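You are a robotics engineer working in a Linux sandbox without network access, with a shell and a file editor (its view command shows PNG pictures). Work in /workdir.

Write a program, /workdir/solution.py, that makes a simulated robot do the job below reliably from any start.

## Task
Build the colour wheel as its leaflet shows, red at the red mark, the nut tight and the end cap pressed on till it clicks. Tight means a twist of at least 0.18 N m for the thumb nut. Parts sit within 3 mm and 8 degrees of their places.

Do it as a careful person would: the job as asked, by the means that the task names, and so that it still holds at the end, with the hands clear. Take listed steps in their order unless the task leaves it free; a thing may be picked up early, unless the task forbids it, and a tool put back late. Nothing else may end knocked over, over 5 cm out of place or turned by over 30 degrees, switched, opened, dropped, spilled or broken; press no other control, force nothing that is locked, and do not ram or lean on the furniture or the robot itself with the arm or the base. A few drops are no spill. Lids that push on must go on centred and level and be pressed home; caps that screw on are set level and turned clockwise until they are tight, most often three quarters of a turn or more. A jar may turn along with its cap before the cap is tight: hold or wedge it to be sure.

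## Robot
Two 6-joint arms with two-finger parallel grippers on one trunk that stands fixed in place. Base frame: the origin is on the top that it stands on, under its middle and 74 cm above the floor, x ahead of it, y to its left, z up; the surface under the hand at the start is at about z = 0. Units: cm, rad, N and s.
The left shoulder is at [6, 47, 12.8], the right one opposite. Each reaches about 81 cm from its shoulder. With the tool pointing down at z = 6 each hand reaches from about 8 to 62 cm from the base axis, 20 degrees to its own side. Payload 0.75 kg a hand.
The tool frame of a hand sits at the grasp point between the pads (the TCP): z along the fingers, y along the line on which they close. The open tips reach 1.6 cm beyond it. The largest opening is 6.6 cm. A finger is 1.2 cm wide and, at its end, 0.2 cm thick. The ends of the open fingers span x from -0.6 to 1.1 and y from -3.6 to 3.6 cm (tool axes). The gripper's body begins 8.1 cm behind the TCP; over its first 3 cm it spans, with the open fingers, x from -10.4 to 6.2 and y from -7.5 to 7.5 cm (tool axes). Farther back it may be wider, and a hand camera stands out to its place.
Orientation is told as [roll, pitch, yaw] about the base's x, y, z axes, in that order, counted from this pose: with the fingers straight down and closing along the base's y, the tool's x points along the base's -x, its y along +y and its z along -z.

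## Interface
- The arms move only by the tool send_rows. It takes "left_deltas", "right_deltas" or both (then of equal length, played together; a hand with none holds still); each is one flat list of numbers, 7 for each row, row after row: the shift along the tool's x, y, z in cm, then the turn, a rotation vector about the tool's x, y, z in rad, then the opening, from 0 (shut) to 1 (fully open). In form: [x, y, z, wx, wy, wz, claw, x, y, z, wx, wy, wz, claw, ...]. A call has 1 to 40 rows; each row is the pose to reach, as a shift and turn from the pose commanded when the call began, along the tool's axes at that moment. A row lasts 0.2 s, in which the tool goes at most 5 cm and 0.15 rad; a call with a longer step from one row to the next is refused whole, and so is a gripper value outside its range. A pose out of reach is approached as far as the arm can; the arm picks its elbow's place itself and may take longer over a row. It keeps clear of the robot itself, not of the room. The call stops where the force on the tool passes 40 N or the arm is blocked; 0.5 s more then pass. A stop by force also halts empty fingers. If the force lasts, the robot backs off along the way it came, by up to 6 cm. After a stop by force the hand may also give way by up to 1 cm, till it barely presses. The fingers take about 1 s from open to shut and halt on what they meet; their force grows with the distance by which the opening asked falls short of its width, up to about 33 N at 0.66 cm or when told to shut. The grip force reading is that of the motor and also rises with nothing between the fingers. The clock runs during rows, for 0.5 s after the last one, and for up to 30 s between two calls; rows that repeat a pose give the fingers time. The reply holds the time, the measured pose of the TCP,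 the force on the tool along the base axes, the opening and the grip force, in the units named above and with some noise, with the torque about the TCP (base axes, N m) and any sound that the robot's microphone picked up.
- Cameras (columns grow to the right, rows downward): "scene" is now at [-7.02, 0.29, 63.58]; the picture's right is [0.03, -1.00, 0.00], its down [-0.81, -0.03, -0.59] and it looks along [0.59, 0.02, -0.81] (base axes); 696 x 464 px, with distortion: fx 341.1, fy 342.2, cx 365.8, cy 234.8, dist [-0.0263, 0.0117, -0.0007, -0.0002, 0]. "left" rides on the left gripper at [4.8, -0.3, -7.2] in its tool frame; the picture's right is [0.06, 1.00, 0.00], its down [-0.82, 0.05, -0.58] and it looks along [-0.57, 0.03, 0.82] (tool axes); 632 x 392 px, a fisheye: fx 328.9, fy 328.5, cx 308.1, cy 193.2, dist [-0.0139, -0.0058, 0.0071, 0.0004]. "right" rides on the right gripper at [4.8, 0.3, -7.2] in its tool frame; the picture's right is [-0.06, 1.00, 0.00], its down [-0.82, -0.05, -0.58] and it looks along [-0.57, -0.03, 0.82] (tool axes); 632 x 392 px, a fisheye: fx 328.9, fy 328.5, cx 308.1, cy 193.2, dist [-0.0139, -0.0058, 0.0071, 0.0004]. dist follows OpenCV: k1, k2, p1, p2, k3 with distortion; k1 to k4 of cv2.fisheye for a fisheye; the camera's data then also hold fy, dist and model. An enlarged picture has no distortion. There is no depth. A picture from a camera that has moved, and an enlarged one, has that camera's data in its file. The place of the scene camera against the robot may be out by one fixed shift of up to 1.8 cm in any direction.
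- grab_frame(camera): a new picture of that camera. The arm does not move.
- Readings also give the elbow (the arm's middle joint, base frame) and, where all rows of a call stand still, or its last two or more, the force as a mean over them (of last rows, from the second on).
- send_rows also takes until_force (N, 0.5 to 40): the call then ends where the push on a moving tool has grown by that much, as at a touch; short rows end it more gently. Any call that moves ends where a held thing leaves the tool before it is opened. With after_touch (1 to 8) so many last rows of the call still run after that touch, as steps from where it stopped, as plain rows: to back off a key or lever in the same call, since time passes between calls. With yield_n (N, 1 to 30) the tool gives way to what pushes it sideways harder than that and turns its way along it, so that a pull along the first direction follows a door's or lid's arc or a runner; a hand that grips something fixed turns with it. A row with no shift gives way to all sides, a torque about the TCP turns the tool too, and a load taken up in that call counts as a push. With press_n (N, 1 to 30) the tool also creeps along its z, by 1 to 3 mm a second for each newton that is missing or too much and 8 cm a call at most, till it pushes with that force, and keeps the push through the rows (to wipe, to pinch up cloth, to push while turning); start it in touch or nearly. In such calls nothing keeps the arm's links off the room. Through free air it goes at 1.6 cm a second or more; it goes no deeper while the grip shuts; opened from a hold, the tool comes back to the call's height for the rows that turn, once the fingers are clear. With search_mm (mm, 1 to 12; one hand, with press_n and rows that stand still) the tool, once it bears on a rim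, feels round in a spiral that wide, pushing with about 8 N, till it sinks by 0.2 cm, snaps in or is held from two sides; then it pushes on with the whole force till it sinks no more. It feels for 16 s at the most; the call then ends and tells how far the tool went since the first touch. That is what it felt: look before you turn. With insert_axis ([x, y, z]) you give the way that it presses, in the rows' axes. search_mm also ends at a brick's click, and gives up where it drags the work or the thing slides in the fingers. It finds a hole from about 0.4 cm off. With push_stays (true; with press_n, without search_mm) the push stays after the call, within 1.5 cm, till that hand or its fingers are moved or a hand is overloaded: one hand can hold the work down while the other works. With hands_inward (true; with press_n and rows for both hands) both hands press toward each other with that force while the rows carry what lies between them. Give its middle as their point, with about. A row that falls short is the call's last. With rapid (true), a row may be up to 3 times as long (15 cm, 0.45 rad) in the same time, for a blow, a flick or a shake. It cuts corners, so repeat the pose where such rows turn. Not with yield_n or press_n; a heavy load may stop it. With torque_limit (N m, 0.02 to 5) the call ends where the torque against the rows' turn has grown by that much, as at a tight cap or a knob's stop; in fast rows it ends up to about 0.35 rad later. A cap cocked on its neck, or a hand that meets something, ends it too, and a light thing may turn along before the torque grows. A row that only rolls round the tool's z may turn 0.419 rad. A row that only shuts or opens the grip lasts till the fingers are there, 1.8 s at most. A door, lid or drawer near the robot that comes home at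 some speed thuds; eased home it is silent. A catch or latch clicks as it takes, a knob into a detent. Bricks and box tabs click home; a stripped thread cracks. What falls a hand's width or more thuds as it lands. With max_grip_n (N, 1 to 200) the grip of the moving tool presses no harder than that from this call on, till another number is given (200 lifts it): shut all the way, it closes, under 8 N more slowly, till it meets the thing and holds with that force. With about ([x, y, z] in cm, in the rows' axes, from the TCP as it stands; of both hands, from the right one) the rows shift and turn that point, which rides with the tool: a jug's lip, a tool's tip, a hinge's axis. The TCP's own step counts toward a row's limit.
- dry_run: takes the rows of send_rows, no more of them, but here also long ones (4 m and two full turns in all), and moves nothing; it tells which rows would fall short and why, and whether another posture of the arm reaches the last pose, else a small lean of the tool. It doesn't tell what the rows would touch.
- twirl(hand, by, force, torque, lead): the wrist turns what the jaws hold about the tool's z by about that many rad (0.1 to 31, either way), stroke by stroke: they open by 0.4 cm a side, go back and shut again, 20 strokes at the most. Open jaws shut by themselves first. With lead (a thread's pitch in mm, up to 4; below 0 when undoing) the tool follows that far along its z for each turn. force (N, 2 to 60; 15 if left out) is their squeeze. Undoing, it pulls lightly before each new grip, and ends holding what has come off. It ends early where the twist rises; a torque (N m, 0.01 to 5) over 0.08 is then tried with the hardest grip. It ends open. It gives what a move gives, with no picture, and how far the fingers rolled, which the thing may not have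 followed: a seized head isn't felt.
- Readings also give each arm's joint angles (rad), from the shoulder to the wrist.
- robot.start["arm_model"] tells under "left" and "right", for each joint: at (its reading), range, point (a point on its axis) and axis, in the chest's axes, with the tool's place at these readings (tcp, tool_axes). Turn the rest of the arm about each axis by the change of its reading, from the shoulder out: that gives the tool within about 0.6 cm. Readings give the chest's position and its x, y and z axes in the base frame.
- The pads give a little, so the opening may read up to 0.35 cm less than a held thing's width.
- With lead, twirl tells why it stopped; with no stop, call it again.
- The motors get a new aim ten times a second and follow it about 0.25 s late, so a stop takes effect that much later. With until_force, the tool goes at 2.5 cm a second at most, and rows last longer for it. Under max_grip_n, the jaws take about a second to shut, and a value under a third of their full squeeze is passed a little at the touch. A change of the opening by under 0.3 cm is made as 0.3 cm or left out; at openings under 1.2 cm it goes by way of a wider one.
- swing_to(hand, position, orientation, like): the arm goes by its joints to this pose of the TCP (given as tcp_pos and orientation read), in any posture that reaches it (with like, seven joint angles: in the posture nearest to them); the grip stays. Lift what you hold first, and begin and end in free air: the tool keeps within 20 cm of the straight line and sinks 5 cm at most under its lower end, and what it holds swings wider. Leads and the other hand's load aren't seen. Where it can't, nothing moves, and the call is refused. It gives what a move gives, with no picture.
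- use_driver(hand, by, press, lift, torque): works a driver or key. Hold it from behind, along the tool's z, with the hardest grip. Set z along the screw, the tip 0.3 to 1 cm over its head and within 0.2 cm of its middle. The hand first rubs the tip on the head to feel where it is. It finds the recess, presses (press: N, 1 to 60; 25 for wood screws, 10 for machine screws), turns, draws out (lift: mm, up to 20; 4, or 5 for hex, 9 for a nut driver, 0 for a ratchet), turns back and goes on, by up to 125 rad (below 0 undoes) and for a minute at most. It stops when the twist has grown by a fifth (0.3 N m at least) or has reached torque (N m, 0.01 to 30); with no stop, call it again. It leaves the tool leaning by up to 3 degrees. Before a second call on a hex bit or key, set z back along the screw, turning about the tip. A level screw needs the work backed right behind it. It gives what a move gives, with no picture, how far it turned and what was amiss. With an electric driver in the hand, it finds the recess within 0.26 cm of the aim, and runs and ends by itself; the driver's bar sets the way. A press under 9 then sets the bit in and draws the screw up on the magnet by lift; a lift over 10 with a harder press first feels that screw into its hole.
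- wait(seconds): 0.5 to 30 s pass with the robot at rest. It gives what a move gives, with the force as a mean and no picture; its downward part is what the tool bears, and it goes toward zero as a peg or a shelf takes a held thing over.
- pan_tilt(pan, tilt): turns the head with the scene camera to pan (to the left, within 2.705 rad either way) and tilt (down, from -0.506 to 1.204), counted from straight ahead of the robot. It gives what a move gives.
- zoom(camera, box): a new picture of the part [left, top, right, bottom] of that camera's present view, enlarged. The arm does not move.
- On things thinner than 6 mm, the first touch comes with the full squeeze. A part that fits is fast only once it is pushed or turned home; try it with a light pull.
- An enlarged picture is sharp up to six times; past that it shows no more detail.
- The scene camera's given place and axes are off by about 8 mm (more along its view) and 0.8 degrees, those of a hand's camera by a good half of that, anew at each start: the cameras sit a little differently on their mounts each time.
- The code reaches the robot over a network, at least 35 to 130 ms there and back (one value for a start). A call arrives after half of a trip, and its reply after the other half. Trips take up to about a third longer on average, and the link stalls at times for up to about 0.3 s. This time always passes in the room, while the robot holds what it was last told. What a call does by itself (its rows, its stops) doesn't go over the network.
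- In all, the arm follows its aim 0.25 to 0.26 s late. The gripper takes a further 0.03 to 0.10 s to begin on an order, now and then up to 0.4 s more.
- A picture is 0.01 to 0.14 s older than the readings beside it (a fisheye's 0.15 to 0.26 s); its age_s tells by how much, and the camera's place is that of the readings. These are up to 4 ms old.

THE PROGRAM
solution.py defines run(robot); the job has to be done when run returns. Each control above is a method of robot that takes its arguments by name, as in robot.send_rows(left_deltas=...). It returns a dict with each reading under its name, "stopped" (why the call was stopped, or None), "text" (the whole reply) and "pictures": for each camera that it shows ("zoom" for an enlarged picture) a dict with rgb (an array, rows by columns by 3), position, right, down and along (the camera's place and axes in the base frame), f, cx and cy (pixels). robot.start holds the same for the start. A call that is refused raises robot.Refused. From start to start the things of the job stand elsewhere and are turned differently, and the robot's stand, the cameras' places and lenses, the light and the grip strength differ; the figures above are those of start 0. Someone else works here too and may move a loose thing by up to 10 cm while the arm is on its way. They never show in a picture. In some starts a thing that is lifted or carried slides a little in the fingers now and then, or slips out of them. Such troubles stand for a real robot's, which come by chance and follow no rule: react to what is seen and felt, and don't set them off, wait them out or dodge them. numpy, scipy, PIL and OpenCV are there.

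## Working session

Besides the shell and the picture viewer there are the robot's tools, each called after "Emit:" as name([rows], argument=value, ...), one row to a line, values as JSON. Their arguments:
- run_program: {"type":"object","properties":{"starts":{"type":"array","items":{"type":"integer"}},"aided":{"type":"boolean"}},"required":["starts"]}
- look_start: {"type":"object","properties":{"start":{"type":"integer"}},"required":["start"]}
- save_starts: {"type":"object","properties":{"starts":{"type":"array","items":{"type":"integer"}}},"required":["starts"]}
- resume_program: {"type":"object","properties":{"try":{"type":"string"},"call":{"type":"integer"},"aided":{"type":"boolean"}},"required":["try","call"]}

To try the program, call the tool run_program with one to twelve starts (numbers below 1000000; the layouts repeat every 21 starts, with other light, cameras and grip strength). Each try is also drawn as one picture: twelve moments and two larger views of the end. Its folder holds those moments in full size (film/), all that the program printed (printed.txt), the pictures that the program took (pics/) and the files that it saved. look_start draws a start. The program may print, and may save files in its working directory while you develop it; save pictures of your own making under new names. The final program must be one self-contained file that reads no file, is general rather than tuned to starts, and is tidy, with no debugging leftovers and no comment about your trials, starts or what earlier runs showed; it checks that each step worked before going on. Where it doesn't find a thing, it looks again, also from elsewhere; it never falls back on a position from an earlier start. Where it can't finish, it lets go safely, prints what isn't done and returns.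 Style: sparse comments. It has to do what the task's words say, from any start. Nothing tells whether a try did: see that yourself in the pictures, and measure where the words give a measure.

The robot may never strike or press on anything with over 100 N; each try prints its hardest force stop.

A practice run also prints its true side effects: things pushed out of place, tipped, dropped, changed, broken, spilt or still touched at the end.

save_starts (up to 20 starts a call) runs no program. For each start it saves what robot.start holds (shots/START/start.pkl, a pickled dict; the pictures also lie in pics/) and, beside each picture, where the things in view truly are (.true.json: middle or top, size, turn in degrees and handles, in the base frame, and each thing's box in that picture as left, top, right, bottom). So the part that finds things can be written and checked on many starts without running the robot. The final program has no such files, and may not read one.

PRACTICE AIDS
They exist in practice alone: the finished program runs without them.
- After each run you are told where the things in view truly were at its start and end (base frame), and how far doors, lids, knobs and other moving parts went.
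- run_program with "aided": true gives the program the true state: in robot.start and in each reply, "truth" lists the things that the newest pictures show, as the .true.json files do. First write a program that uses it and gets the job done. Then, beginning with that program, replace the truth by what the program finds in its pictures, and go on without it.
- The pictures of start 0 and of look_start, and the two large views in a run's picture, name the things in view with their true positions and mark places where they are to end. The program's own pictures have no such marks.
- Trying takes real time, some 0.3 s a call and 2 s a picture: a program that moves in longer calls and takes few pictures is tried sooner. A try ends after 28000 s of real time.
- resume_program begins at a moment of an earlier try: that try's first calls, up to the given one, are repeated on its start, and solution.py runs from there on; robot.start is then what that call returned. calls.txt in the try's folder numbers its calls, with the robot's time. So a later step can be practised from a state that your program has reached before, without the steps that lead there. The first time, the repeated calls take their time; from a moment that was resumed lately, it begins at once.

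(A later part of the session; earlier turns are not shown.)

```bash
cd /workdir/dev; cat src/f_build.py
```

```text
# ---------------------------------------------------------------- the job

RELAY, CRUISE, THREAD, TWIST = 7, 3.3, 6.2, 0.18


class Builder:
    def __init__(self, robot):
        self.robot = robot
        self.arms = [Arm(robot, side) for side in ("right", "left")]
        self.parts, self.placed = leaflet(), []
        self.nut, self.clicked = self.parts[-2], False
        self.wheel = np.eye(4)
        self.table = self.base = self.white = None
        self.active = self.held = self.grip = self.hold = self.twist = None

    # -------- looking

    def overview(self):
        view = View(self.robot.grab_frame(camera="scene")["pictures"]["scene"])
        self.lens = view
        if self.base is not None:
            view.pose, view.white = self.base @ view.stated, self.white
        return view

    def close_up(self, centre, half):
        """An enlarged scene picture of a patch of the table."""
        corners = [(centre[0] + sx * half[0], centre[1] + sy * half[1], BOARD) for sx in (-1, 1) for sy in (-1, 1)]
        uv = np.clip(self.lens.project(apply(inv(self.base @ self.lens.stated), corners)), 0, self.lens.size - 1)
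        view = View(self.robot.zoom(camera="scene", box=[int(x) for x in (*uv.min(0), *uv.max(0))])["pictures"]["zoom"])
        view.pose, view.white = self.base @ view.stated, self.white
        return view

    def find_the_wheel(self):
        for pan, tilt in ((0, 1.08), (0.3, 1.0), (-0.3, 1.0)):
            self.robot.pan_tilt(pan=pan, tilt=tilt)
            view = self.overview()
            T, share, _ = find_wheel(view, inv(view.stated) @ pose(33, 0, -TABLE), 15)
            if share > 0.5:
                break
        else:
            raise Trouble("the wheel's base was not found")
        self.base = inv(view.stated @ T)
        near = self.close_up((0, 0), (13, 13))
        T, _, _ = near.fit_wheel(inv(near.pose), [], (1, 1, 1, 0.05, 0.05, 0.05), (8, 4, 3, 2))
        self.base, self.white = inv(near.stated @ T), bare_face(near, T)
        view.pose, view.white = self.base @ view.stated, self.white
        self.bare = view
        for arm in self.arms:
            arm.base = self.base

    def survey(self, parts, patches):
        """Looks for parts in some (centre, half size) of the table."""
        views = [(self.close_up(centre, np.add(half, 4)), centre, half) for centre, half in patches]
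        for view, _, _ in views:
            for shape, T in self.things():
                view.cover(shape, inv(view.pose) @ T, HIDDEN, margin=2)
        for part in parts:
            fit, T = locate(views, part, self.table)
            part.lies = T if fit > 0.3 else None
            for view, _, _ in views if fit > 0.3 else []:
                view.cover(part.shape, inv(view.pose) @ T, HIDDEN, margin=1)

    def whole_table(self):
        return [((x, y), (14, 17)) for x in (-18, 9) for y in (-31, 2, 35)]

    def calibrate(self, arm):
        """Looks at the wheel from several sides to learn how the arm and its camera really sit."""
        x, y, _ = apply(arm.base, arm.shoulder)
        sightings, fingers = [], []
        for side, distance, height, turn, lean, roll in ((0, 11, 15, 0, 0, 0), (-0.7, 9, 12, -1.3, 0.1, 0.2),
                                                         (0.7, 9, 12, 1.3, 0.1, -0.2), (0, 7, 12, 0, 0.25, 0),
                                                         (0, 19, 7, 0, 0.05, 0), (0, 12, 11, 0, -0.25, 0)):
            toward = pose(rz=np.arctan2(y, x))
            goal = toward @ pose(*polar(distance, side, height), rz=turn + PI) @ pose(rx=roll, ry=-lean) @ DOWN
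            while arm.posture(goal)[0] < 1:
                goal[:3, 3] += 0.5 * toward[:3, 0]
            arm.swing(goal)
            view = arm.look()
            if sightings:
                T, share, _ = view.fit_wheel(inv(view.pose), [], (1, 1, 1, 0.05, 0.05, 0.05), (40, 20, 10, 5, 3, 2))
            if not sightings or share < 0.6:
                T, share, _ = find_wheel(view, inv(view.pose), 7)
            if share < 0.5:
                continue
            if not sightings:
                arm.base, arm.white = inv(view.pose @ T) @ arm.base, bare_face(view, T)
            sightings.append((arm.q, inv(arm.mount) @ view.mount @ T))
            errors = arm.calibrate(sightings)
            if len(sightings) > 3:
                rows = finger_edges(arm.width)
                T, share, _ = view.fit(inv(view.mount), lambda T: (rows, 0 * view.levels),
                                       (0.15, 0.15, 0.15, 1e-4, 1e-4, 1e-4), (14, 7, 4, 2), faint=0.1)
                if share > 0.7:
                    fingers.append(inv(T)[:3, 3])
        if len(sightings) < 4:
            raise Trouble(f"the {arm.side} hand's camera did not find the wheel")
        errors = arm.calibrate(sightings, np.median(fingers, 0) if fingers else None)
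        note("calib", arm.side, errors, unpose(inv(arm.base)), np.degrees(arm.offsets), unpose(arm.mount @ inv(arm.stated_mount)), len(fingers))

    def sight_wheel(self, view, *new):
        fitted = [(part.shape, part.seat) for part in (*self.placed, *new)]
        guess = inv(view.pose) @ self.wheel
        for spread, spans in ((0.2, (10, 5, 3, 2)), (1.0, (45, 22, 11, 5, 3, 2))):
            T, share, count = view.fit_wheel(guess, fitted, (spread, spread, 0.15, 0.004, 0.004, spread / 10), spans)
            note("wheel", unpose(view.pose @ T), share, count)
            if share > 0.5 and count > 40:
                self.wheel = view.pose @ T
                return
        raise Trouble("the wheel's base is not where it was")

    # -------- getting about

    def things(self, without=None):
        things = [(WHEEL, self.wheel), (POST, self.wheel)] + [(part.shape, self.wheel @ part.seat) for part in self.placed]
        return things + [(part.shape, part.lies) for part in self.parts if part.lies is not None and part is not without]

    def obstacles(self, without, margin):
        return self.table.heights(self.things(without), margin)

    def park(self, arm):
        goal = arm.base @ pose(28, arm.shoulder[1], 24) @ DOWN
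        if self.active is arm:
            self.travel(arm, goal)
            self.active = None
        else:
            arm.swing(goal)

    def use(self, arm):
        if self.active not in (None, arm):
            self.park(self.active)
        self.active = arm

    def waypoints(self, arm, goal):
        """Joint positions: the present one, the goal's, and others over them and round the wheel."""
        start, middle = arm.tool, arm.tool_at((arm.q + arm.need(goal)) / 2)
        stops = []
        for end, rise, pull in itertools.product((start, goal), (0, 1.5, 3, 5, 8, 11), (0, 4)):
            inward = apply(arm.base, arm.shoulder)[:2] - end[:2, 3]
            stops += [pose(*inward * pull / norm(inward), rise) @ end] * (rise + pull > 0)
        for T, (radius, z), angle in itertools.product((middle, goal), ((8, 8), (14, 7.5)), np.arange(8) * PI / 4):
            stops.append(frame(T[:3, :3].T, apply(self.wheel, polar(radius, angle, z))))
        return [arm.q, arm.need(goal)] + [q for q in map(arm.joints, stops) if q is not None]

    def travel(self, arm, goal):
        """Takes the hand, with what it holds, to a goal by a short way that leaves room."""
        points = [BODY] + [finger_hull(side, width)[::2].reshape(-1, 3)
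                           for side in (-1, 1) for width in (arm.width, arm.width if self.held else FULL_OPEN)]
        if self.held:
            points += [apply(self.hold, share * self.held.shape.outline) for share in (0.5, 1)]
        points, joints = np.vstack(points), self.waypoints(arm, goal)
        maps = [(margin, self.obstacles(self.held, margin)) for margin in (0, 0.5, 1, 1.5, 2)]
        stops = np.array([arm.tool_at(q) for q in joints])

        def room(poses):
            cloud = apply(poses, points)
            return np.max([np.minimum(margin, self.table.clearance(heights, cloud)) for margin, heights in maps], 0)

        def apart(A, B, axes):
            return norm((A - B)[..., :axes, 3], axis=-1) + 4 * norm((A - B)[..., :3, :3], axis=(-2, -1))

        def risk(a, b):
            count = int(1.5 * apart(stops[a], stops[b], 3)) + 2
            poses = np.array([arm.tool_at(q) for q in np.linspace(joints[a], joints[b], count)])
            away = apart(poses[:, None], stops[:2], 2)
            lack = np.minimum((at_ends + 0.3 * away).min(1), 2) - room(poses)
            low = np.minimum(CRUISE - apply(poses, points)[..., 2].min(1), away.min(1) - 1.5)
            return 40 * max(lack.max() - 0.2, 0) ** 2 + 20 * max(lack.max() - 0.2, 0) + 5 * max(low.max(), 0)

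        at_ends, checked = room(stops[:2]), {}
        cost = apart(stops[:, None], stops, 3) + 2
        for _ in range(8):
            while True:
                before, way = dijkstra(cost, indices=0, return_predecessors=True)[1], [1]
                while way[0]:
                    way.insert(0, before[way[0]])
                legs = list(zip(way, way[1:]))
                if all(leg in checked for leg in legs):
                    break
                for leg in set(legs) - set(checked):
                    checked[leg] = risk(*leg)
                    cost[leg] += checked[leg]
            note("way", way, [round(checked[leg]) for leg in legs], len(checked))
            if max(checked[leg] for leg in legs) > 110:
                break
            if arm.allows(*stops[way[1:]]):
                return arm.swing(*stops[way[1:]])
            cost[way[:-1], way[1:]] += 25
        raise Trouble(f"the {arm.side} hand has no free way")

    # -------- planning

    def effort(self, arm, grip, places, rise, heights, fingers=True):
        """How awkward it is to hold a shape at each of some places and to lift it, and its best turn there."""
        turned = places[:, None] @ grip.shape.turns
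        T = turned @ grip.tool
        cost = (arm.strain(T) + arm.strain(raised(T, rise))) / 2
        T = T[cost < np.inf]
        body = apply(T, BODY)
        room = self.table.clearance(heights[1], body)
        extra = np.where(room > 0.3, 2 / (0.2 + abs(room)), np.inf)
        extra += np.maximum(0, 12 - norm(body[..., :2] - apply(arm.base, arm.shoulder)[:2], axis=-1).min(-1))
        if fingers:
            tips = np.vstack([finger_hull(side, grip.opening)[:12:2].reshape(-1, 3) for side in (-1, 1)])
            extra += 20 * np.maximum(0, -self.table.clearance(heights[0], apply(T, tips)))
        cost[cost < np.inf] += extra
        return cost.min(1), turned[np.arange(len(places)), cost.argmin(1)]

    def plans(self, part):
        """Ways to go on with a part, the easiest first: to its seat, or by way of a free spot."""
        shape = part.shape
        heights = self.obstacles(part, 0.25), self.obstacles(part, 1.0)
        over = shape.height + 1 if shape.spin > PI else POST_TOP + 1 - part.seat[2, 3]
        ways = list(itertools.product(self.arms, grips(shape)))
        puts = {way: self.effort(*way, (self.wheel @ part.seat)[None], over, heights, False)
                for way in ways if not way[1].rough}
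        puts = {way: (put + way[1].unfit, target) for way, (put, target) in puts.items()}
        takes = {way: self.effort(*way, part.lies[None], 4, heights) for way in puts}
        found = [(way[1].cost + takes[way][0][0] + put[0], way, inv(self.wheel) @ target[0], True)
                 for way, (put, target) in puts.items()]
        if min(plan[0] for plan in found) > 14 or part.refused:
            takes = {way: self.effort(*way, part.lies[None], 4, heights) for way in ways}
            easiest = sorted(ways, key=lambda way: way[1].cost + takes[way][0][0])[:8 + 4 * len(part.refused)]
            spots = self.spots(shape, heights[1])
            stops = {way: self.effort(*way, spots, 4, heights) for way in {*easiest, *puts}}
            onward = np.min([way[1].cost + stops[way][0] + put for way, (put, _) in puts.items()], 0)
            onward = np.minimum(onward, RELAY + np.min(
                [way[1].cost + stops[way][0] + (stops[way][0] + onward).min() for way in puts], 0))
            for way in easiest:
                total = way[1].cost + takes[way][0][0] + stops[way][0] + onward + RELAY
                found.append((total.min(), way, stops[way][1][total.argmin()], False))
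        found.sort(key=lambda plan: plan[0])
        return [(cost, *way, takes[way][1][0], target, final) for cost, way, target, final in found if cost < np.inf]

    def spots(self, shape, heights):
        """Poses in which a shape would lie flat and free."""
        centres = np.array(list(itertools.product(np.arange(-20, 12, 2.0), np.arange(-26, 32, 3.0), [0])))
        under = self.table.at(heights, centres[:, None] + polar(
            np.linspace(0, shape.size - 0.3, 5)[:, None], np.arange(24) * PI / 12).reshape(-1, 3))
        centres[:, 2] = self.table.at(self.table.floor, centres)
        return np.array([pose(*centre, rz=yaw) for centre in centres[(under == centres[:, 2:]).all(1)]
                         for yaw in np.arange(0, max(shape.spin, 0.01), PI / 8)])

    def choose(self, part):
        """The easiest plan whose grip the arm can take without meeting the robot itself."""
        for _ in range(4):
            for plan in self.plans(part)[:8]:
                _, arm, grip, source, target, final = plan
                key = (arm.side, *np.round(grip.tool.ravel(), 2))
                if key in part.refused:
                    continue
                self.use(arm)
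                arm.claw = 1.0
                if arm.allows(raised(source @ grip.tool, 4), source @ grip.tool):
                    note("plan", part.name, plan[0], arm.side, unpose(grip.tool @ DOWN), unpose(source), unpose(target), final)
                    return plan[1:]
                part.refused.append(key)
                if len(part.refused) == 1:
                    break
        raise Trouble(f"no hand can bring the {part.name} to its place")

    # -------- picking up

    def pick(self, arm, part, grip, source):
        """Takes a part; False if the plan has to be made anew."""
        shape = part.shape
        self.travel(arm, raised(source @ grip.tool, 4))
        fit, T = locate([(arm.look(), source[:2, 3], (3, 3))], part, self.table)
        note("hover", part.name, fit, None if T is None else unpose(T))
        if fit < 0.4:
            part.lies = None
            return False
        part.lies = nearest_turn(shape, T, source)
        change = unpose(inv(source) @ part.lies)
        if norm(change[:2]) > 2 or norm(change[3:]) > 0.4 or any(
                arm.joints(raised(part.lies @ grip.tool, z)) is None for z in (0, 3)):
            return False
        arm.glide(raised(part.lies @ grip.tool, shape.depth + 0.8), 1.0)
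        view = arm.look()
        T, share, _ = view.fit_shape(shape, inv(view.pose) @ part.lies, (0.2, 0.2, 0.15, 0.02, 0.02, 0.04), (12, 6, 3, 2))
        note("close", unpose(view.pose @ T), share, colour_match(view, part, T))
        if share * colour_match(view, part, T) ** 0.5 < 0.4:
            arm.rise(2)
            return False
        part.lies = nearest_turn(shape, view.pose @ T, source)
        goal = part.lies @ grip.tool
        arm.jaws(grip.opening)
        arm.settle(raised(goal, shape.depth + 0.6), 0.15, 0.4, tries=2)
        arm.glide(raised(goal, 0.25), 0.4)
        for _ in range(2):
            if 0.06 < -arm.miss(goal)[2] < 0.7:
                arm.glide(goal)
        note("at grip", unpose(inv(goal) @ arm.tool))
        hold = inv(arm.tool) @ part.lies
        if abs(arm.miss(goal)[2]) < 0.3:
            arm.jaws(0)
        note("width", arm.width, arm.reply[arm.side + "_grip_force"])
        if not holds(arm, grip):
            arm.jaws(grip.opening)
            arm.rise(3)
            return False
        hold[1, 3] = inv(grip.tool)[1, 3]
        self.held, self.grip, self.hold, part.lies = part, grip, hold, None
        arm.glide(raised(arm.tool, 2), 0.6)
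        return True

    # -------- putting down

    def inspect(self, view):
        """Measures how the part sits in the hand, and masks it in the picture. True if the hold is still good."""
        arm, part, grip = self.active, self.held, self.grip
        if not holds(arm, grip):
            raise Trouble(f"the {part.name} slipped out")
        guess = inv(view.mount) @ self.hold
        sigma = (0.3, 0.3, 0.2, 0.08, 0.08, 0.08) if grip.rough else (0.3, 0.05, 0.15, 0.02, 0.05, 0.03)
        T, share, count = view.fit_shape(part.shape, guess, sigma, (16, 8, 4, 3, 2))
        if share < 0.7:
            wide = view.fit_shape(part.shape, guess, np.maximum(sigma, (0.7, 0.1, 0.5, 0, 0.25, 0)), (60, 30, 15, 8, 4, 3, 2))
            T, share, count = max((T, share, count), wide, key=lambda fit: fit[1])
        note("hold", unpose(inv(guess) @ T), share, count)
        if share < 0.45:
            return False
        view.cover(part.shape, T, HIDDEN, margin=3)
        self.hold = view.mount @ T @ pose(rz=0 if part.shape.spin else -yaw_of(inv(guess) @ T))
        slid = unpose(grip.tool @ self.hold)
        return abs(slid[0]) < (0.3 if part.shape is NUT else 0.8) and -0.45 < slid[2] < 0.3 and norm(slid[3:]) < 0.15

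    def let_go(self, clearance, rise):
        self.active.jaws(self.grip.width + clearance)
        self.held = None
        self.active.rise(rise)

    def set_down(self, spot):
        arm, part = self.active, self.held
        self.travel(arm, raised(spot, 2.5) @ self.grip.tool)
        self.inspect(arm.look())
        goal = spot @ inv(self.hold)
        if arm.joints(raised(goal, 2)) is None:
            goal = spot @ self.grip.tool
            goal = raised(goal, spot[2, 3] - apply(goal @ self.hold, part.shape.outline)[:, 2].min())
        arm.glide(raised(goal, 0.5))
        arm.glide(raised(goal, -0.2), 0.2, free=False)
        part.lies, part.refused = at_height(arm.tool @ self.hold, spot[2, 3]), []
        note("set down", unpose(inv(spot) @ arm.tool @ self.hold))
        self.let_go(1.2, 3)

    def put_aside(self):
        shape = self.held.shape
        heights = self.obstacles(self.held, 0.25), self.obstacles(self.held, 1.0)
        cost, spots = self.effort(self.active, self.grip, self.spots(shape, heights[1]), 4, heights)
        self.set_down(spots[(cost + 0.1 * norm((spots - self.active.tool)[:, :2, 3], axis=1)).argmin()])

    def over(self, seat, z, out=0.0):
        """The tool's pose that holds the part at a height z over the wheel, and out from its seat."""
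        return self.wheel @ at_height(seat, z) @ pose(y=out) @ inv(self.hold)

    @property
    def height(self):
        return (inv(self.wheel) @ self.active.tool @ self.hold)[2, 3]

    def take_aim(self, seat, z, out=0.0):
        """Brings the part over its seat and looks at both."""
        arm = self.active
        for _ in range(3):
            if norm(arm.miss(self.over(seat, z, out))[:2]) > 1:
                self.travel(arm, self.over(seat, z, out))
            else:
                arm.glide(self.over(seat, z, out))
            view = arm.look()
            if not self.inspect(view):
                raise Trouble(f"the {self.held.name} slid in the fingers")
            self.sight_wheel(view)
            if norm(arm.miss(self.over(seat, z, out))) < 1:
                return
        raise Trouble(f"the {self.held.name} did not get over its place")

    def fit_block(self, seat):
        """Lowers a block between its neighbours, a little outward where there is room, and then onto its pegs."""
        arm, shape = self.active, self.held.shape
        between = 1.3 if shape is COLOUR_BLOCK else 1.8
        for _ in range(4):
            self.take_aim(seat, shape.height + 0.9, 0.3)
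            arm.glide(self.over(seat, shape.height + 0.4, 0.3), 0.3)
            arm.settle(self.over(seat, shape.height + 0.4, 0.3), 0.15, 0.25, self.hold[:3, 3], 3)
            note("over", self.off(seat))
            arm.glide(self.over(seat, between + 0.1, 0.3), 0.3)
            note("between", self.off(seat))
            if self.height > between + 0.6:
                continue
            arm.glide(self.over(seat, between), 0.15)
            arm.settle(self.over(seat, between), 0.08, 0.25, self.hold[:3, 3], 4)
            note("aimed", self.off(seat))
            arm.glide(self.over(seat, 0.3), 0.15, free=False)
            note("in", self.off(seat))
            if self.height > PEG_TOP - 0.3:
                arm.search(6, 3)
                note("searched", self.off(seat))
            if 0.05 < self.height <= PEG_TOP - 0.3:
                arm.glide(raised(arm.tool, -self.height - 0.25), 0.2, free=False)
                note("down", self.off(seat))
            if self.height < 0.25:
                return self.let_go(0.4, 3 if shape is COLOUR_BLOCK else POST_TOP - 1)
            arm.rise(shape.height + 0.6 - self.height)
        raise Trouble(f"the {self.held.name} did not go onto its pegs")

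    def thread(self, seat):
        """Starts the held part on the post."""
        arm = self.active
        for _ in range(4):
            self.take_aim(seat, POST_TOP + 1)
            arm.glide(self.over(seat, POST_TOP + 0.35), 0.3)
            arm.settle(self.over(seat, POST_TOP + 0.35), 0.08, 0.25, self.hold[:3, 3], 4)
            note("aimed", self.off(seat))
            arm.glide(self.over(seat, POST_TOP - 0.8), 0.15, free=False)
            note("in", self.off(seat), arm.reply[arm.side + "_ft_force"])
            sunk = self.height < POST_TOP - 0.35 or arm.search(4, 4)
            note("searched", self.off(seat), arm.reply[arm.side + "_ft_force"])
            if sunk and self.height < POST_TOP - 0.35 and norm((inv(self.wheel) @ arm.tool @ self.hold)[:2, 3]) < 0.9:
                return
            arm.rise(POST_TOP + 1 - self.height)
        raise Trouble(f"the {self.held.name} did not go onto the post")

    def slide_down(self, seat, z):
        arm = self.active
        self.wheel[:2, 3] = (arm.tool @ self.hold)[:2, 3]
        for _ in range(7):
            if self.height > z + 0.12:
                arm.glide(self.over(seat, max(self.height - 2.5, z - 0.25)), 0.3, free=self.height > z + 2.5)
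                note("slid", self.off(seat), arm.reply[arm.side + "_ft_force"])

    def fit_on_post(self, seat):
        self.thread(seat)
        self.slide_down(seat, seat[2, 3])
        self.let_go(0.8, POST_TOP + TIP + 1 - self.active.tool[2, 3])

    def fit_nut(self, seat):
        self.thread(seat)
        self.slide_down(seat, THREAD)
        self.held = None
        self.tighten()

    def regrip_nut(self, roll):
        """Takes the nut anew with the wrist rolled back; returns its height."""
        arm = self.active
        arm.jaws(NUT.width + 1.4)
        arm.roll(roll, 0.4)
        view = arm.look()
        guess = inv(view.pose) @ at_height(self.wheel, np.clip(arm.tool[2, 3] - 2, self.nut.seat[2, 3], 6.3))
        T, share, _ = view.fit_shape(NUT, guess, (0.3, 0.3, 0.3, 0.02, 0.02, 0.02), (24, 12, 6, 3, 2))
        note("nut", unpose(inv(self.wheel) @ view.pose @ T), share, apply(inv(self.wheel) @ arm.tool, (0, 0, 0)))
        if share < 0.5:
            raise Trouble("the thumb nut was not seen on the post")
        nut = (view.pose @ T)[:3, 3]
        self.wheel[:2, 3] = nut[:2]
        arm.settle(pose(*nut, rz=yaw_of(arm.tool @ DOWN)) @ grips(NUT)[0].tool, 0.15, 0.25, (0, 0, 1), 4)
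        arm.jaws(0)
        if abs(arm.width - NUT.width + 0.15) > 0.35:
            raise Trouble("the thumb nut was not gripped")
        return nut[2] - self.wheel[2, 3]

    def tighten(self):
        """Screws the nut down stroke by stroke, bearing on it so that the wheel's base does not turn along."""
        arm, idle = self.active, [0.1]
        for _ in range(14):
            arm.bear(8)
            note("bear", arm.reply[arm.side + "_ft_force"], unpose(inv(self.wheel) @ arm.tool @ DOWN))
            if arm.roll(ROLL, 0.2, torque_limit=0.06):
                idle.append(arm.twist)
                note("stroke", arm.twist, arm.width, arm.reply[arm.side + "_ft_force"], apply(inv(self.wheel) @ arm.tool, (0, 0, 0)))
                arm.ease()
                self.regrip_nut(-ROLL)
                continue
            height = self.regrip_nut(min(arm.rolled, 1.5))
            arm.bear(10)
            twists = []
            while len(twists) < 14 and max(twists, default=0) < TWIST + 0.12:
                arm.roll(arm.rolled + 0.08, 0.03)
                twists.append(arm.twist - np.median(idle))
            note("tight", np.array(twists), height, np.array(idle))
            arm.ease()
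            if np.mean(sorted(twists)[-2:]) > TWIST + 0.04 and height < self.nut.seat[2, 3] + 0.25:
                self.twist = max(twists)
                return self.let_go(1.4, POST_TOP + TIP + 1 - arm.tool[2, 3])
        raise Trouble("the thumb nut did not get tight")

    def fit_cap(self, seat):
        """Sets the cap on the post and presses it home with the shut fingertips."""
        arm = self.active
        self.thread(seat)
        self.slide_down(seat, seat[2, 3] + 0.4)
        self.let_go(1.2, 2.5)
        for _ in range(3):
            self.sight_wheel(arm.look())
            arm.jaws(0)
            top = self.wheel @ seat @ pose(z=CAP.height) @ DOWN @ pose(-PAD_X, 0, -TIP)
            arm.settle(raised(top, 0.7), 0.1, 0.25, (PAD_X, 0, TIP), 4)
            arm.glide(top, 0.2, free=False)
            for force in (12, 19, 26, 33):
                if not self.clicked:
                    arm.bear(force)
                    self.clicked = "heard" in arm.reply
                    note("pressed", unpose(inv(top) @ arm.tool), arm.reply[arm.side + "_ft_force"], arm.width)
            arm.ease()
            arm.rise(2)
            arm.jaws(4)
            if self.clicked:
                return
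        raise Trouble("the end cap did not click")

    def off(self, seat):
        return unpose(inv(self.wheel @ at_height(seat, 0)) @ self.active.tool @ self.hold)

    def seated(self, view, part):
        """Whether a picture shows a part on its seat."""
        view.levels = np.where(view.levels >= HIDDEN, view.levels, 0)
        wheel = inv(view.pose) @ self.wheel
        levels = np.zeros_like(view.levels)
        for other in sorted(self.placed, key=lambda other: other.top):
            if other is not part and other.top >= part.top:
                view.cover(other.shape, wheel @ other.seat, 1 + 10 * (other.top - part.top), levels)
        if part.shape is not CAP:
            view.cover(POST, wheel, 100, levels, margin=2)
        view.levels = np.maximum(view.levels, levels)
        T, share, count = view.fit_shape(part.shape, wheel @ part.seat, (0.2, 0.2, 0.3, 0.05, 0.05, 0.08), (16, 8, 4, 3, 2))
        off = unpose(inv(wheel @ part.seat) @ T)
        note("seated", part.name, off, share, count)
        return share > 0.45 and norm(off[:3]) < 0.28 and norm(off[3:5]) < 0.1 and (abs(off[5]) < 0.1 or not part.shape.spin)

    # -------- step by step

    def seek(self, part):
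        if self.active:
            self.park(self.active)
        self.survey([part], self.whole_table())
        if part.lies is None:
            raise Trouble(f"the {part.name} was not found")

    def attempt(self, part):
        if part.lies is None:
            self.seek(part)
        arm, grip, source, target, final = self.choose(part)
        if not self.pick(arm, part, grip, source):
            return
        if not final:
            return self.set_down(target)
        fit = {COLOUR_BLOCK: self.fit_block, SHADE_BLOCK: self.fit_block, NUT: self.fit_nut, CAP: self.fit_cap}
        fit.get(part.shape, self.fit_on_post)(target)
        view = arm.look()
        self.sight_wheel(view, part)
        if self.seated(view, part) or True:
            self.placed.append(part)

    def recover(self):
        """Gets the hand free and empty after a step went wrong."""
        arm = self.active
        if self.held and holds(arm, self.grip):
            arm.rise(2)
            self.put_aside()
        elif arm:
            self.held = None
            arm.rise(POST_TOP + TIP + 1 - arm.tool[2, 3])

    def assemble(self, part):
        for _ in range(10):
            try:
                self.attempt(part)
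            except (Trouble, self.robot.Refused) as trouble:
                print(f"Trying again: {trouble}")
                note("TROUBLE", trouble)
                self.recover()
            if part in self.placed:
                return
        raise Trouble(f"the {part.name} could not be fitted")

    def prepare(self):
        for arm in self.arms:
            self.park(arm)
        self.find_the_wheel()
        for arm in self.arms:
            self.calibrate(arm)
            self.park(arm)
        self.table = Table(self.bare, self.arms[0].base)
        del self.bare
        self.survey(self.parts, self.whole_table())


def holds(arm, grip):
    return abs(arm.width - grip.width + 0.1) < (0.9 if grip.rough else 0.4)


def nearest_turn(shape, T, like):
    """The same pose of a symmetric shape, turned as nearly like another as can be."""
    turn = wrap(yaw_of(like) - yaw_of(T))
    return T @ pose(rz=shape.spin * round(turn / shape.spin) if shape.spin else turn)
```

```bash
cd /workdir/dev; cat src/e_arm.py src/b_zparts.py src/d_table.py
```

```text
# ---------------------------------------------------------------- arms

JOINTS = [0, 1, 3, 4, 5, 6]
WAIST, ROLL = 1.31, 2.85
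STIFFNESS = np.array([280, 280, 280, 60, 60, 30])
SAG = np.array([0, -0.005, -0.028, 0, 0, 0])


class Arm:
    """One arm, steered by its joints so that their offsets, sag and friction can be allowed for."""

    def __init__(self, robot, side):
        self.robot, self.side = robot, side
        start = robot.start
        model, chest = start["arm_model"][side], frame(start["chest axes"], start["chest position"])
        self.zero, self.range = np.take(model["at"], JOINTS), np.take(model["range"], JOINTS, 0)
        self.points = apply(chest, np.take(model["point"], JOINTS, 0))
        self.axes = np.take(model["axis"], JOINTS, 0) @ chest[:3, :3].T
        self.axes /= norm(self.axes, axis=1, keepdims=True)
        self.twists = np.zeros((6, 4, 4))
        self.twists[:, :3, :3] = np.cross(np.eye(3), self.axes[:, None])
        self.twists[:, :3, 3] = np.cross(self.points, self.axes)
        self.tool_at_zero = chest @ frame(model["tool_axes"], model["tcp"])
        self.shoulder, elbow, wrist = self.points[[1, 2, 4]]
        self.wrist, self.mirror = apply(inv(self.tool_at_zero), wrist), -np.sign(self.shoulder[1])
        self.stretch = norm(elbow - self.shoulder) + norm(wrist - elbow)
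        self.q, self.slack, self.claw = self.zero, np.zeros(6), 1.0
        self.read(start)
        self.stated_mount = inv(self.forward(self.q)) @ View(start["pictures"][side]).stated
        self.base, self.offsets, self.mount = np.eye(4), np.zeros(6), self.stated_mount
        self.white = None

    def chain(self, q):
        turn = (q - self.zero)[:, None, None]
        links = np.eye(4) + np.sin(turn) * self.twists + (1 - np.cos(turn)) * (self.twists @ self.twists)
        return np.array(list(itertools.accumulate(links, np.matmul)))

    def forward(self, q):
        return self.chain(q)[-1] @ self.tool_at_zero

    def jacobian(self, q):
        chain = self.chain(q)
        T = chain[-1] @ self.tool_at_zero
        axes = (chain[:, :3, :3] @ self.axes[..., None])[..., 0]
        points = (chain[:, :3, :3] @ self.points[..., None])[..., 0] + chain[:, :3, 3]
        return T, np.c_[np.cross(axes, T[:3, 3] - points), axes].T

    def inverse(self, goal, q):
        for _ in range(20):
            T, J = self.jacobian(q)
            error = np.r_[goal[:3, 3] - T[:3, 3], cv2.Rodrigues(goal[:3, :3] @ T[:3, :3].T)[0].ravel()]
            step = np.linalg.solve(J, error)
            q = q + step / max(1, 2 * abs(step).max())
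            if abs(step).max() < 1e-4:
                break
        return q

    def tool_at(self, q):
        return self.base @ self.forward(q + self.offsets)

    @property
    def tool(self):
        return self.tool_at(self.q)

    def posture(self, T):
        """For poses of the tool: spare reach, the waist's turn toward the trunk, wrist pitch and wrist roll."""
        T = inv(self.base) @ T
        wrist = T[..., :3, :3] @ self.wrist + T[..., :3, 3] - self.shoulder
        distance, heading = norm(wrist, axis=-1), np.arctan2(wrist[..., 1], wrist[..., 0])
        rise = np.arcsin(wrist[..., 2] / distance) - np.arccos(np.minimum(distance / self.stretch, 1))
        forearm, y, z = polar(np.cos(rise), heading, np.sin(rise)), T[..., :3, 1], T[..., :3, 2]
        hinge = np.cross(forearm, z)
        roll = self.mirror * np.arctan2((np.cross(hinge, y) * z).sum(-1), (hinge * y).sum(-1)) - self.offsets[5]
        return self.stretch - distance, self.mirror * heading, np.arccos((forearm * z).sum(-1)), roll

    def strain(self, T):
        """How near to its limits the arm is at poses of the tool; infinite beyond them."""
        spare, waist, pitch, roll = self.posture(T)
        rooms = np.array([(spare - 0.6) / 3, (WAIST - waist) * 10, (self.range[4, 1] - 0.08 - pitch) * 10,
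                          (self.range[5, 1] - 0.08 - abs(roll)) * 3])
        return np.where((rooms > 0).all(0), (1 / (0.25 + abs(rooms))).sum(0), np.inf)

    def joints(self, T):
        """The joint readings at which the tool truly is at T, or None if it can't get there."""
        spare, waist, pitch, roll = self.posture(T)
        if spare < 0.25 or waist > WAIST + 0.025:
            return None
        q = self.inverse(inv(self.base) @ T, np.array([waist, 0.2, 1.3, 0, pitch, roll])) - self.offsets
        return q if (q > self.range[:, 0] + 0.01).all() and (q < self.range[:, 1] - 0.01).all() else None

    def need(self, T):
        q = self.joints(T)
        if q is None:
            raise Trouble(f"the {self.side} hand can't reach its goal")
        return q

    def read(self, reply):
        T = pose(*reply[self.side + "_tcp_pos"])
        T[:3, :3] = Rotation.from_euler("xyz", reply[self.side + "_orientation"]).as_matrix()
        self.q = self.inverse(T @ DOWN, np.take(reply[self.side + "_joint angles"], JOINTS))
        self.width, self.reply = reply[self.side + "_width"], reply

    def friction(self, q):
        """How far the command has to lead each joint before it moves."""
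        reach = norm(self.forward(q)[:2, 3] - self.shoulder[:2])
        return np.array([3.5, 1.5 + 0.21 * reach, 8, 3, 3, 4]) / 1000

    def rows(self, path):
        """The rows for a list of joint positions, with the last one and the lead of its command."""
        origin, rows, last, lead = inv(self.forward(self.q + SAG + self.slack)), [], self.q, self.slack
        row = np.zeros(6)
        for q in path:
            turning = abs(q - last) > 3e-4
            lead, last = np.where(turning, self.friction(q) * np.sign(q - last), lead), np.where(turning, q, last)
            turn, row = row[3:], unpose(origin @ self.forward(last + SAG + lead))
            if norm(row[3:] - turn) > PI:
                row[3:] *= 1 - 2 * PI / norm(row[3:])
            rows += [*row, self.claw]
        return {self.side + "_deltas": [float(x) for x in rows]}, last, lead

    def send(self, path, free=True, **options):
        """Plays a list of joint positions. With free, nothing but friction holds the arm back."""
        for first in range(0, len(path), 40):
            before = self.q
            rows, last, lead = self.rows(path[first:first + 40])
            self.read(self.robot.send_rows(**rows, **options))
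            if self.reply["stopped"] or "out of reach" in self.reply["text"]:
                self.slack = np.zeros(6)
                return False
            self.slack, band = last + lead - self.q, self.friction(self.q)
            if free:
                moved = (abs(self.q - before) > 1.5e-3) & (last != before)
                self.slack = np.where(moved, band * np.sign(lead), np.clip(self.slack, -band, band))
        return True

    def route(self, goals, pace=1.0):
        """Joint positions on the way through some poses."""
        path, last = [], self.q
        for q in map(self.need, goals):
            way = self.jacobian((q + last) / 2)[1] @ (q - last)
            count = int(max(norm(way[:3]) / 2.6, norm(way[3:]) / 0.1, abs(q - last).max() / 0.1) / pace + 1 + 1 / pace)
            share = np.linspace(0, 1, count + 1)[1:, None]
            path += [*(last + (q - last) * (share - 0.04 * np.sin(2 * PI * share))), q]
            last = q
        return path

    def allows(self, *goals):
        """Whether the arm keeps clear of the robot itself on the way through some poses."""
        return "short" not in self.robot.dry_run(**self.rows(self.route(goals, 3)[:40])[0])["text"]

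    def swing(self, *goals):
        if not self.send(self.route(goals)):
            raise Trouble(f"the {self.side} hand was stopped on its way")

    def glide(self, goal, stride=0.5, free=True, **options):
        """Goes to a pose in a straight line."""
        start = self.tool
        way = unpose(inv(start) @ goal)
        count = int(max(norm(way[:3]) / stride, norm(way[3:]) / 0.08)) + 1
        path = [self.need(start @ pose(*way * k / count)) for k in range(1, count + 1)]
        return self.send(path + path[-1:], free, **options)

    def miss(self, goal, point=(0, 0, 0)):
        return apply(goal, point) - apply(self.tool, point)

    def settle(self, goal, across, height, point=(0, 0, 0), tries=5):
        """Brings a point of the tool close to its goal, at last with the wrist, which sticks least."""
        for _ in range(tries):
            miss, turn = self.miss(goal, point), unpose(inv(self.tool) @ goal)[3:]
            note("  miss", miss, np.degrees(turn))
            coarse = abs(miss[2]) > height or norm(turn) > 0.02 or norm(miss[:2]) > 0.3
            if not coarse and norm(miss[:2]) < across:
                return True
            step = self.need(goal) - self.q
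            if coarse:
                step[abs(step) < 1.2e-3] = 0
            else:
                J = np.array([apply(self.tool_at(self.q + e * 1e-4), point) - apply(self.tool, point)
                              for e in np.eye(6)[3:5]]).T / 1e-4
                step = np.r_[0, 0, 0, np.linalg.solve(J[:2], miss[:2]), step[5] * (abs(step[5]) > 4e-3)]
            self.send([self.q + step] * 3)
        return False

    def rise(self, height):
        """Goes straight up, as far as the arm can."""
        goals = [raised(self.tool, z) for z in np.arange(height, 0.2, -0.5)]
        goal = next((T for T in goals if self.joints(T) is not None), self.tool)
        for _ in range(4):
            if self.miss(goal)[2] > 0.6:
                self.glide(goal, 0.8)

    def bear(self, force):
        """Pushes straight down with about that force, without leaning the tool."""
        step = self.jacobian(self.q)[1][2] / 100 / STIFFNESS * -force
        self.send([self.q + step * share for share in (0.25, 0.5, 0.75, 1, 1, 1)], False)

    def ease(self):
        self.bear(0.5)

    def search(self, force, width):
        """Feels for a hole in a spiral; True if the held thing sank into it."""
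        down = -(self.base @ self.forward(self.q + SAG + self.slack))[2, :3]
        return not self.send([self.q] * 2, False, press_n=force, search_mm=width, insert_axis=[float(x) for x in down])

    @property
    def rolled(self):
        return self.mirror * self.q[5]

    def roll(self, to, step, **options):
        """Turns the wrist alone, to an angle counted clockwise from its middle. False if it was stopped."""
        whole = np.clip(to, -ROLL, ROLL) - self.rolled
        for by in [whole / 2] * 2 if abs(whole) > 3 else [whole]:
            turns = [*np.linspace(0, by, int(abs(by) / step) + 2)[1:], by, by]
            rows = [x for turn in turns for x in (0, 0, 0, 0, 0, float(turn), self.claw)]
            self.read(self.robot.send_rows(**{self.side + "_deltas": rows}, **options))
            if self.reply["stopped"]:
                self.slack = np.zeros(6)
                return False
        return True

    @property
    def twist(self):
        return self.reply[self.side + "_wrist_torque"][2]

    def jaws(self, width):
        self.claw = float(np.clip(width / FULL_OPEN, 0, 1))
        self.send([self.q] * 2, False)

    def look(self):
        """A picture from the hand's camera, with the fingers masked."""
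        view = View(self.robot.grab_frame(camera=self.side)["pictures"][self.side])
        view.mount = self.mount @ inv(self.forward(self.q) @ self.stated_mount) @ view.stated
        view.pose, view.white = self.tool @ view.mount, self.white
        view.cover_fingers(inv(view.mount), self.width)
        return view

    def calibrate(self, sightings, fingers=None):
        """Fits the base, the joints' offsets and the camera's mount to sightings of the wheel."""
        def unpack(x):
            return pose(*x[:6]) @ base, x[6:12], pose(*x[12:]) @ self.stated_mount

        def errors(x):
            base, offsets, mount = unpack(x)
            seen = [unpose(base @ self.forward(q + offsets) @ mount @ T) / (0.04, 0.04, 0.05, 0.002, 0.002, 0.002)
                    for q, T in sightings]
            prior = np.r_[x[3:5] / 0.005, offsets / (0.005, 0.007, 0.007, 0.04, 0.03, 0.03), x[12:15] / 0.6, x[15:] / 0.007]
            if fingers is not None:
                prior = np.r_[prior, (mount[:3, 3] - fingers) / 0.03]
            return np.r_[np.ravel(seen), prior]

        base = pose(*self.base[:3, 3], rz=yaw_of(self.base))
        fit = least_squares(errors, np.zeros(18), loss="soft_l1", f_scale=2, x_scale="jac")
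        self.base, self.offsets, self.mount = unpack(fit.x)
        return np.abs(fit.fun[:6 * len(sightings)]).reshape(-1, 6).max(1)
class Grip:
    """A way to hold a shape: the tool's pose in the shape's frame, and the width between the pads."""

    def __init__(self, shape, flip, lean, roll=0.0, at=np.eye(4), width=None, cost=0.0):
        self.shape, self.width = shape, width or shape.width
        self.cost = cost + 8 * abs(lean) + 12 * lean ** 2 + 40 * abs(roll)
        self.rough = cost > 0 or roll != 0
        self.unfit = np.inf if self.rough or lean and shape is NUT else 15 * (lean != 0 and shape is SHADE_BLOCK)
        self.opening = min(self.width + 1.2, FULL_OPEN)
        depth = shape.depth - abs(roll) * self.width / 2
        beyond = (depth / 2 - 0.5 * abs(np.sin(lean))) / np.cos(lean)
        self.tool = (at @ pose(z=shape.height - depth / 2, rz=flip) @ pose(rx=roll) @ pose(ry=lean) @ DOWN
                     @ pose(0 if shape is NUT else -PAD_X, 0, beyond - TIP))


def grips(shape):
    """The rough ones among them only serve to bring a block from an awkward place to a better one."""
    flips = (0, PI) if shape.spin > PI else (0,)
    found = [Grip(shape, flip, lean) for flip in flips for lean in (0, 0.2, -0.2, 0.35, -0.35)]
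    ways = [(np.eye(4), shape.width, 1.0)]
    if shape is COLOUR_BLOCK:
        ways += [(pose(y=-shape.radius) @ pose(rz=a) @ pose(y=shape.radius), shape.width, 2.0) for a in (-0.22, 0.22)]
        ways.append((pose(y=-1.2, rz=PI / 2), 5.6, 6.0))
    for (at, width, cost), flip, lean, roll in itertools.product(
            ways, flips, (0, 0.2, -0.2, 0.35, -0.35, 0.45, -0.45, -0.55, -0.62), (0, 0.1, -0.1, 0.18, -0.18)):
        if abs(roll) * width < shape.depth - 0.4:
            found.append(Grip(shape, flip, lean, roll, at, width, cost))
    return found


class Part:
    def __init__(self, name, shape, colour, seat):
        self.name, self.shape, self.colour, self.seat = name, shape, colour, seat
        self.top = seat[2, 3] + shape.height
        self.lies, self.refused = None, []


def leaflet():
    """The parts in the order of the leaflet, with their colours (see tones) and their seats."""
    colours = dict(red=(-0.69, 0.86, 0.04), orange=(-0.74, 0.53, -0.87), yellow=(-0.2, 0.1, -0.85),
                   green=(-0.52, -0.46, -0.54), teal=(-0.67, -0.96, 0.07), blue=(-0.47, -0.31, 0.58),
                   purple=(-0.72, 0.39, 0.8), pink=(-0.03, 0.52, 0.37))
    shades = dict(white=(0.22, -0.03, 0.07), grey=(-0.49, -0.04, 0.07), black=(-1.05, -0.01, 0.08),
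                  brown=(-0.86, 0.31, -0.21))
    parts = []
    for shape, names in ((COLOUR_BLOCK, colours), (SHADE_BLOCK, shades)):
        for k, (name, colour) in enumerate(names.items()):
            seat = pose(rz=-2 * PI * k / len(names)) @ pose(shape.radius, rz=-PI / 2)
            parts.append(Part(name + " block", shape, colour, seat))
    z = 0.0
    for name, shape, colour in (("hub", HUB, (-0.06, 0.11, -0.19)), ("pointer", POINTER, (-1.08, -0.02, 0.06)),
                                ("collar", COLLAR, (-0.3, 0.0, 0.03)), ("thumb nut", NUT, (-0.82, 0.21, -0.9))):
        parts.append(Part(name, shape, colour, pose(z=z)))
        z += shape.height
    return parts + [Part("end cap", CAP, (-1.2, -0.01, 0.06), pose(z=POST_TOP + 0.5 - CAP.height))]


# ---------------------------------------------------------------- the table

class Table:
    """What stands where, as a map of heights."""
    CELL, CORNER, SIZE = 0.25, np.array([-60.0, -90.0]), (480, 720)

    def __init__(self, view, base):
        grid, top, seen = view.top_view(inv(view.pose), (0, 0), (30, 60), BOARD, 0.25)
        tone = tones(cv2.GaussianBlur(top, (0, 0), 1), view.white)
        wood = (tone[..., 1] - tone[..., 2] > 0.22) & (tone[..., 1] > 0.05) & (tone[..., 2] < -0.1) & seen
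        wood = cv2.morphologyEx(wood.astype(np.uint8), cv2.MORPH_OPEN, np.ones((5, 5), np.uint8))
        wood[norm(grid[..., :2], axis=-1) < RIM + 1] = 1
        labels = cv2.connectedComponents(wood)[1]
        wood = labels == labels[120, 240]
        local = apply(inv(base), grid[wood])
        spans = []
        for axis in (0, 1):
            counts, bins = np.histogram(local[:, axis], np.arange(-100, 100, 0.5))
            full = np.flatnonzero(counts > 0.5 * np.percentile(counts[counts > 0], 70))
            spans.append((bins[full[0]], bins[full[-1] + 1]))
        (near, far), (right, left) = self.spans = spans
        cells = np.stack(np.indices(self.SIZE), -1) * self.CELL + self.CORNER
        x, y, _ = np.moveaxis(apply(inv(base), np.dstack([cells, np.zeros(self.SIZE)])), -1, 0)
        self.floor = np.where((x > near) & (x < far) & (y > right) & (y < left), BOARD, TABLE).astype(np.float32)
        leaflets = np.where(x > far, BOARD + 1.25 * (x - far), TABLE)
        robot = np.where(np.hypot(x, y) < 4, 80, np.where(np.hypot(x - 5, abs(y) - 47) < 8, 8, TABLE))
        self.fixed = np.maximum.reduce([self.floor, leaflets, robot, np.where(abs(y) > 58, 12, TABLE)]).astype(np.float32)

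    def at(self, heights, points):
        cells = np.clip(np.rint((points[..., :2] - self.CORNER) / self.CELL).astype(int), 0, np.subtract(self.SIZE, 1))
        return heights[cells[..., 0], cells[..., 1]]

    def floor_under(self, shape, T):
        floor = self.at(self.floor, apply(T, 1.15 * shape.outline))
        return floor.min(), floor.max()

    def heights(self, things, margin):
        """The map with some (shape, pose) on it, everything widened by a margin."""
        heights = self.fixed.copy()
        for top, shape, T in sorted(((apply(T, shape.outline)[:, 2].max() + shape.height, shape, T)
                                     for shape, T in things), key=lambda item: item[0]):
            cells = (apply(T, shape.outline)[:, :2] - self.CORNER) / self.CELL
            cv2.fillPoly(heights, [np.rint(cells[:, ::-1]).astype(np.int32)], float(top))
        width = 2 * round(margin / self.CELL) + 1
        return cv2.dilate(heights, cv2.getStructuringElement(cv2.MORPH_ELLIPSE, (width, width)))

    def clearance(self, heights, points):
        return (points[..., 2] - self.at(heights, points)).min(-1)
```

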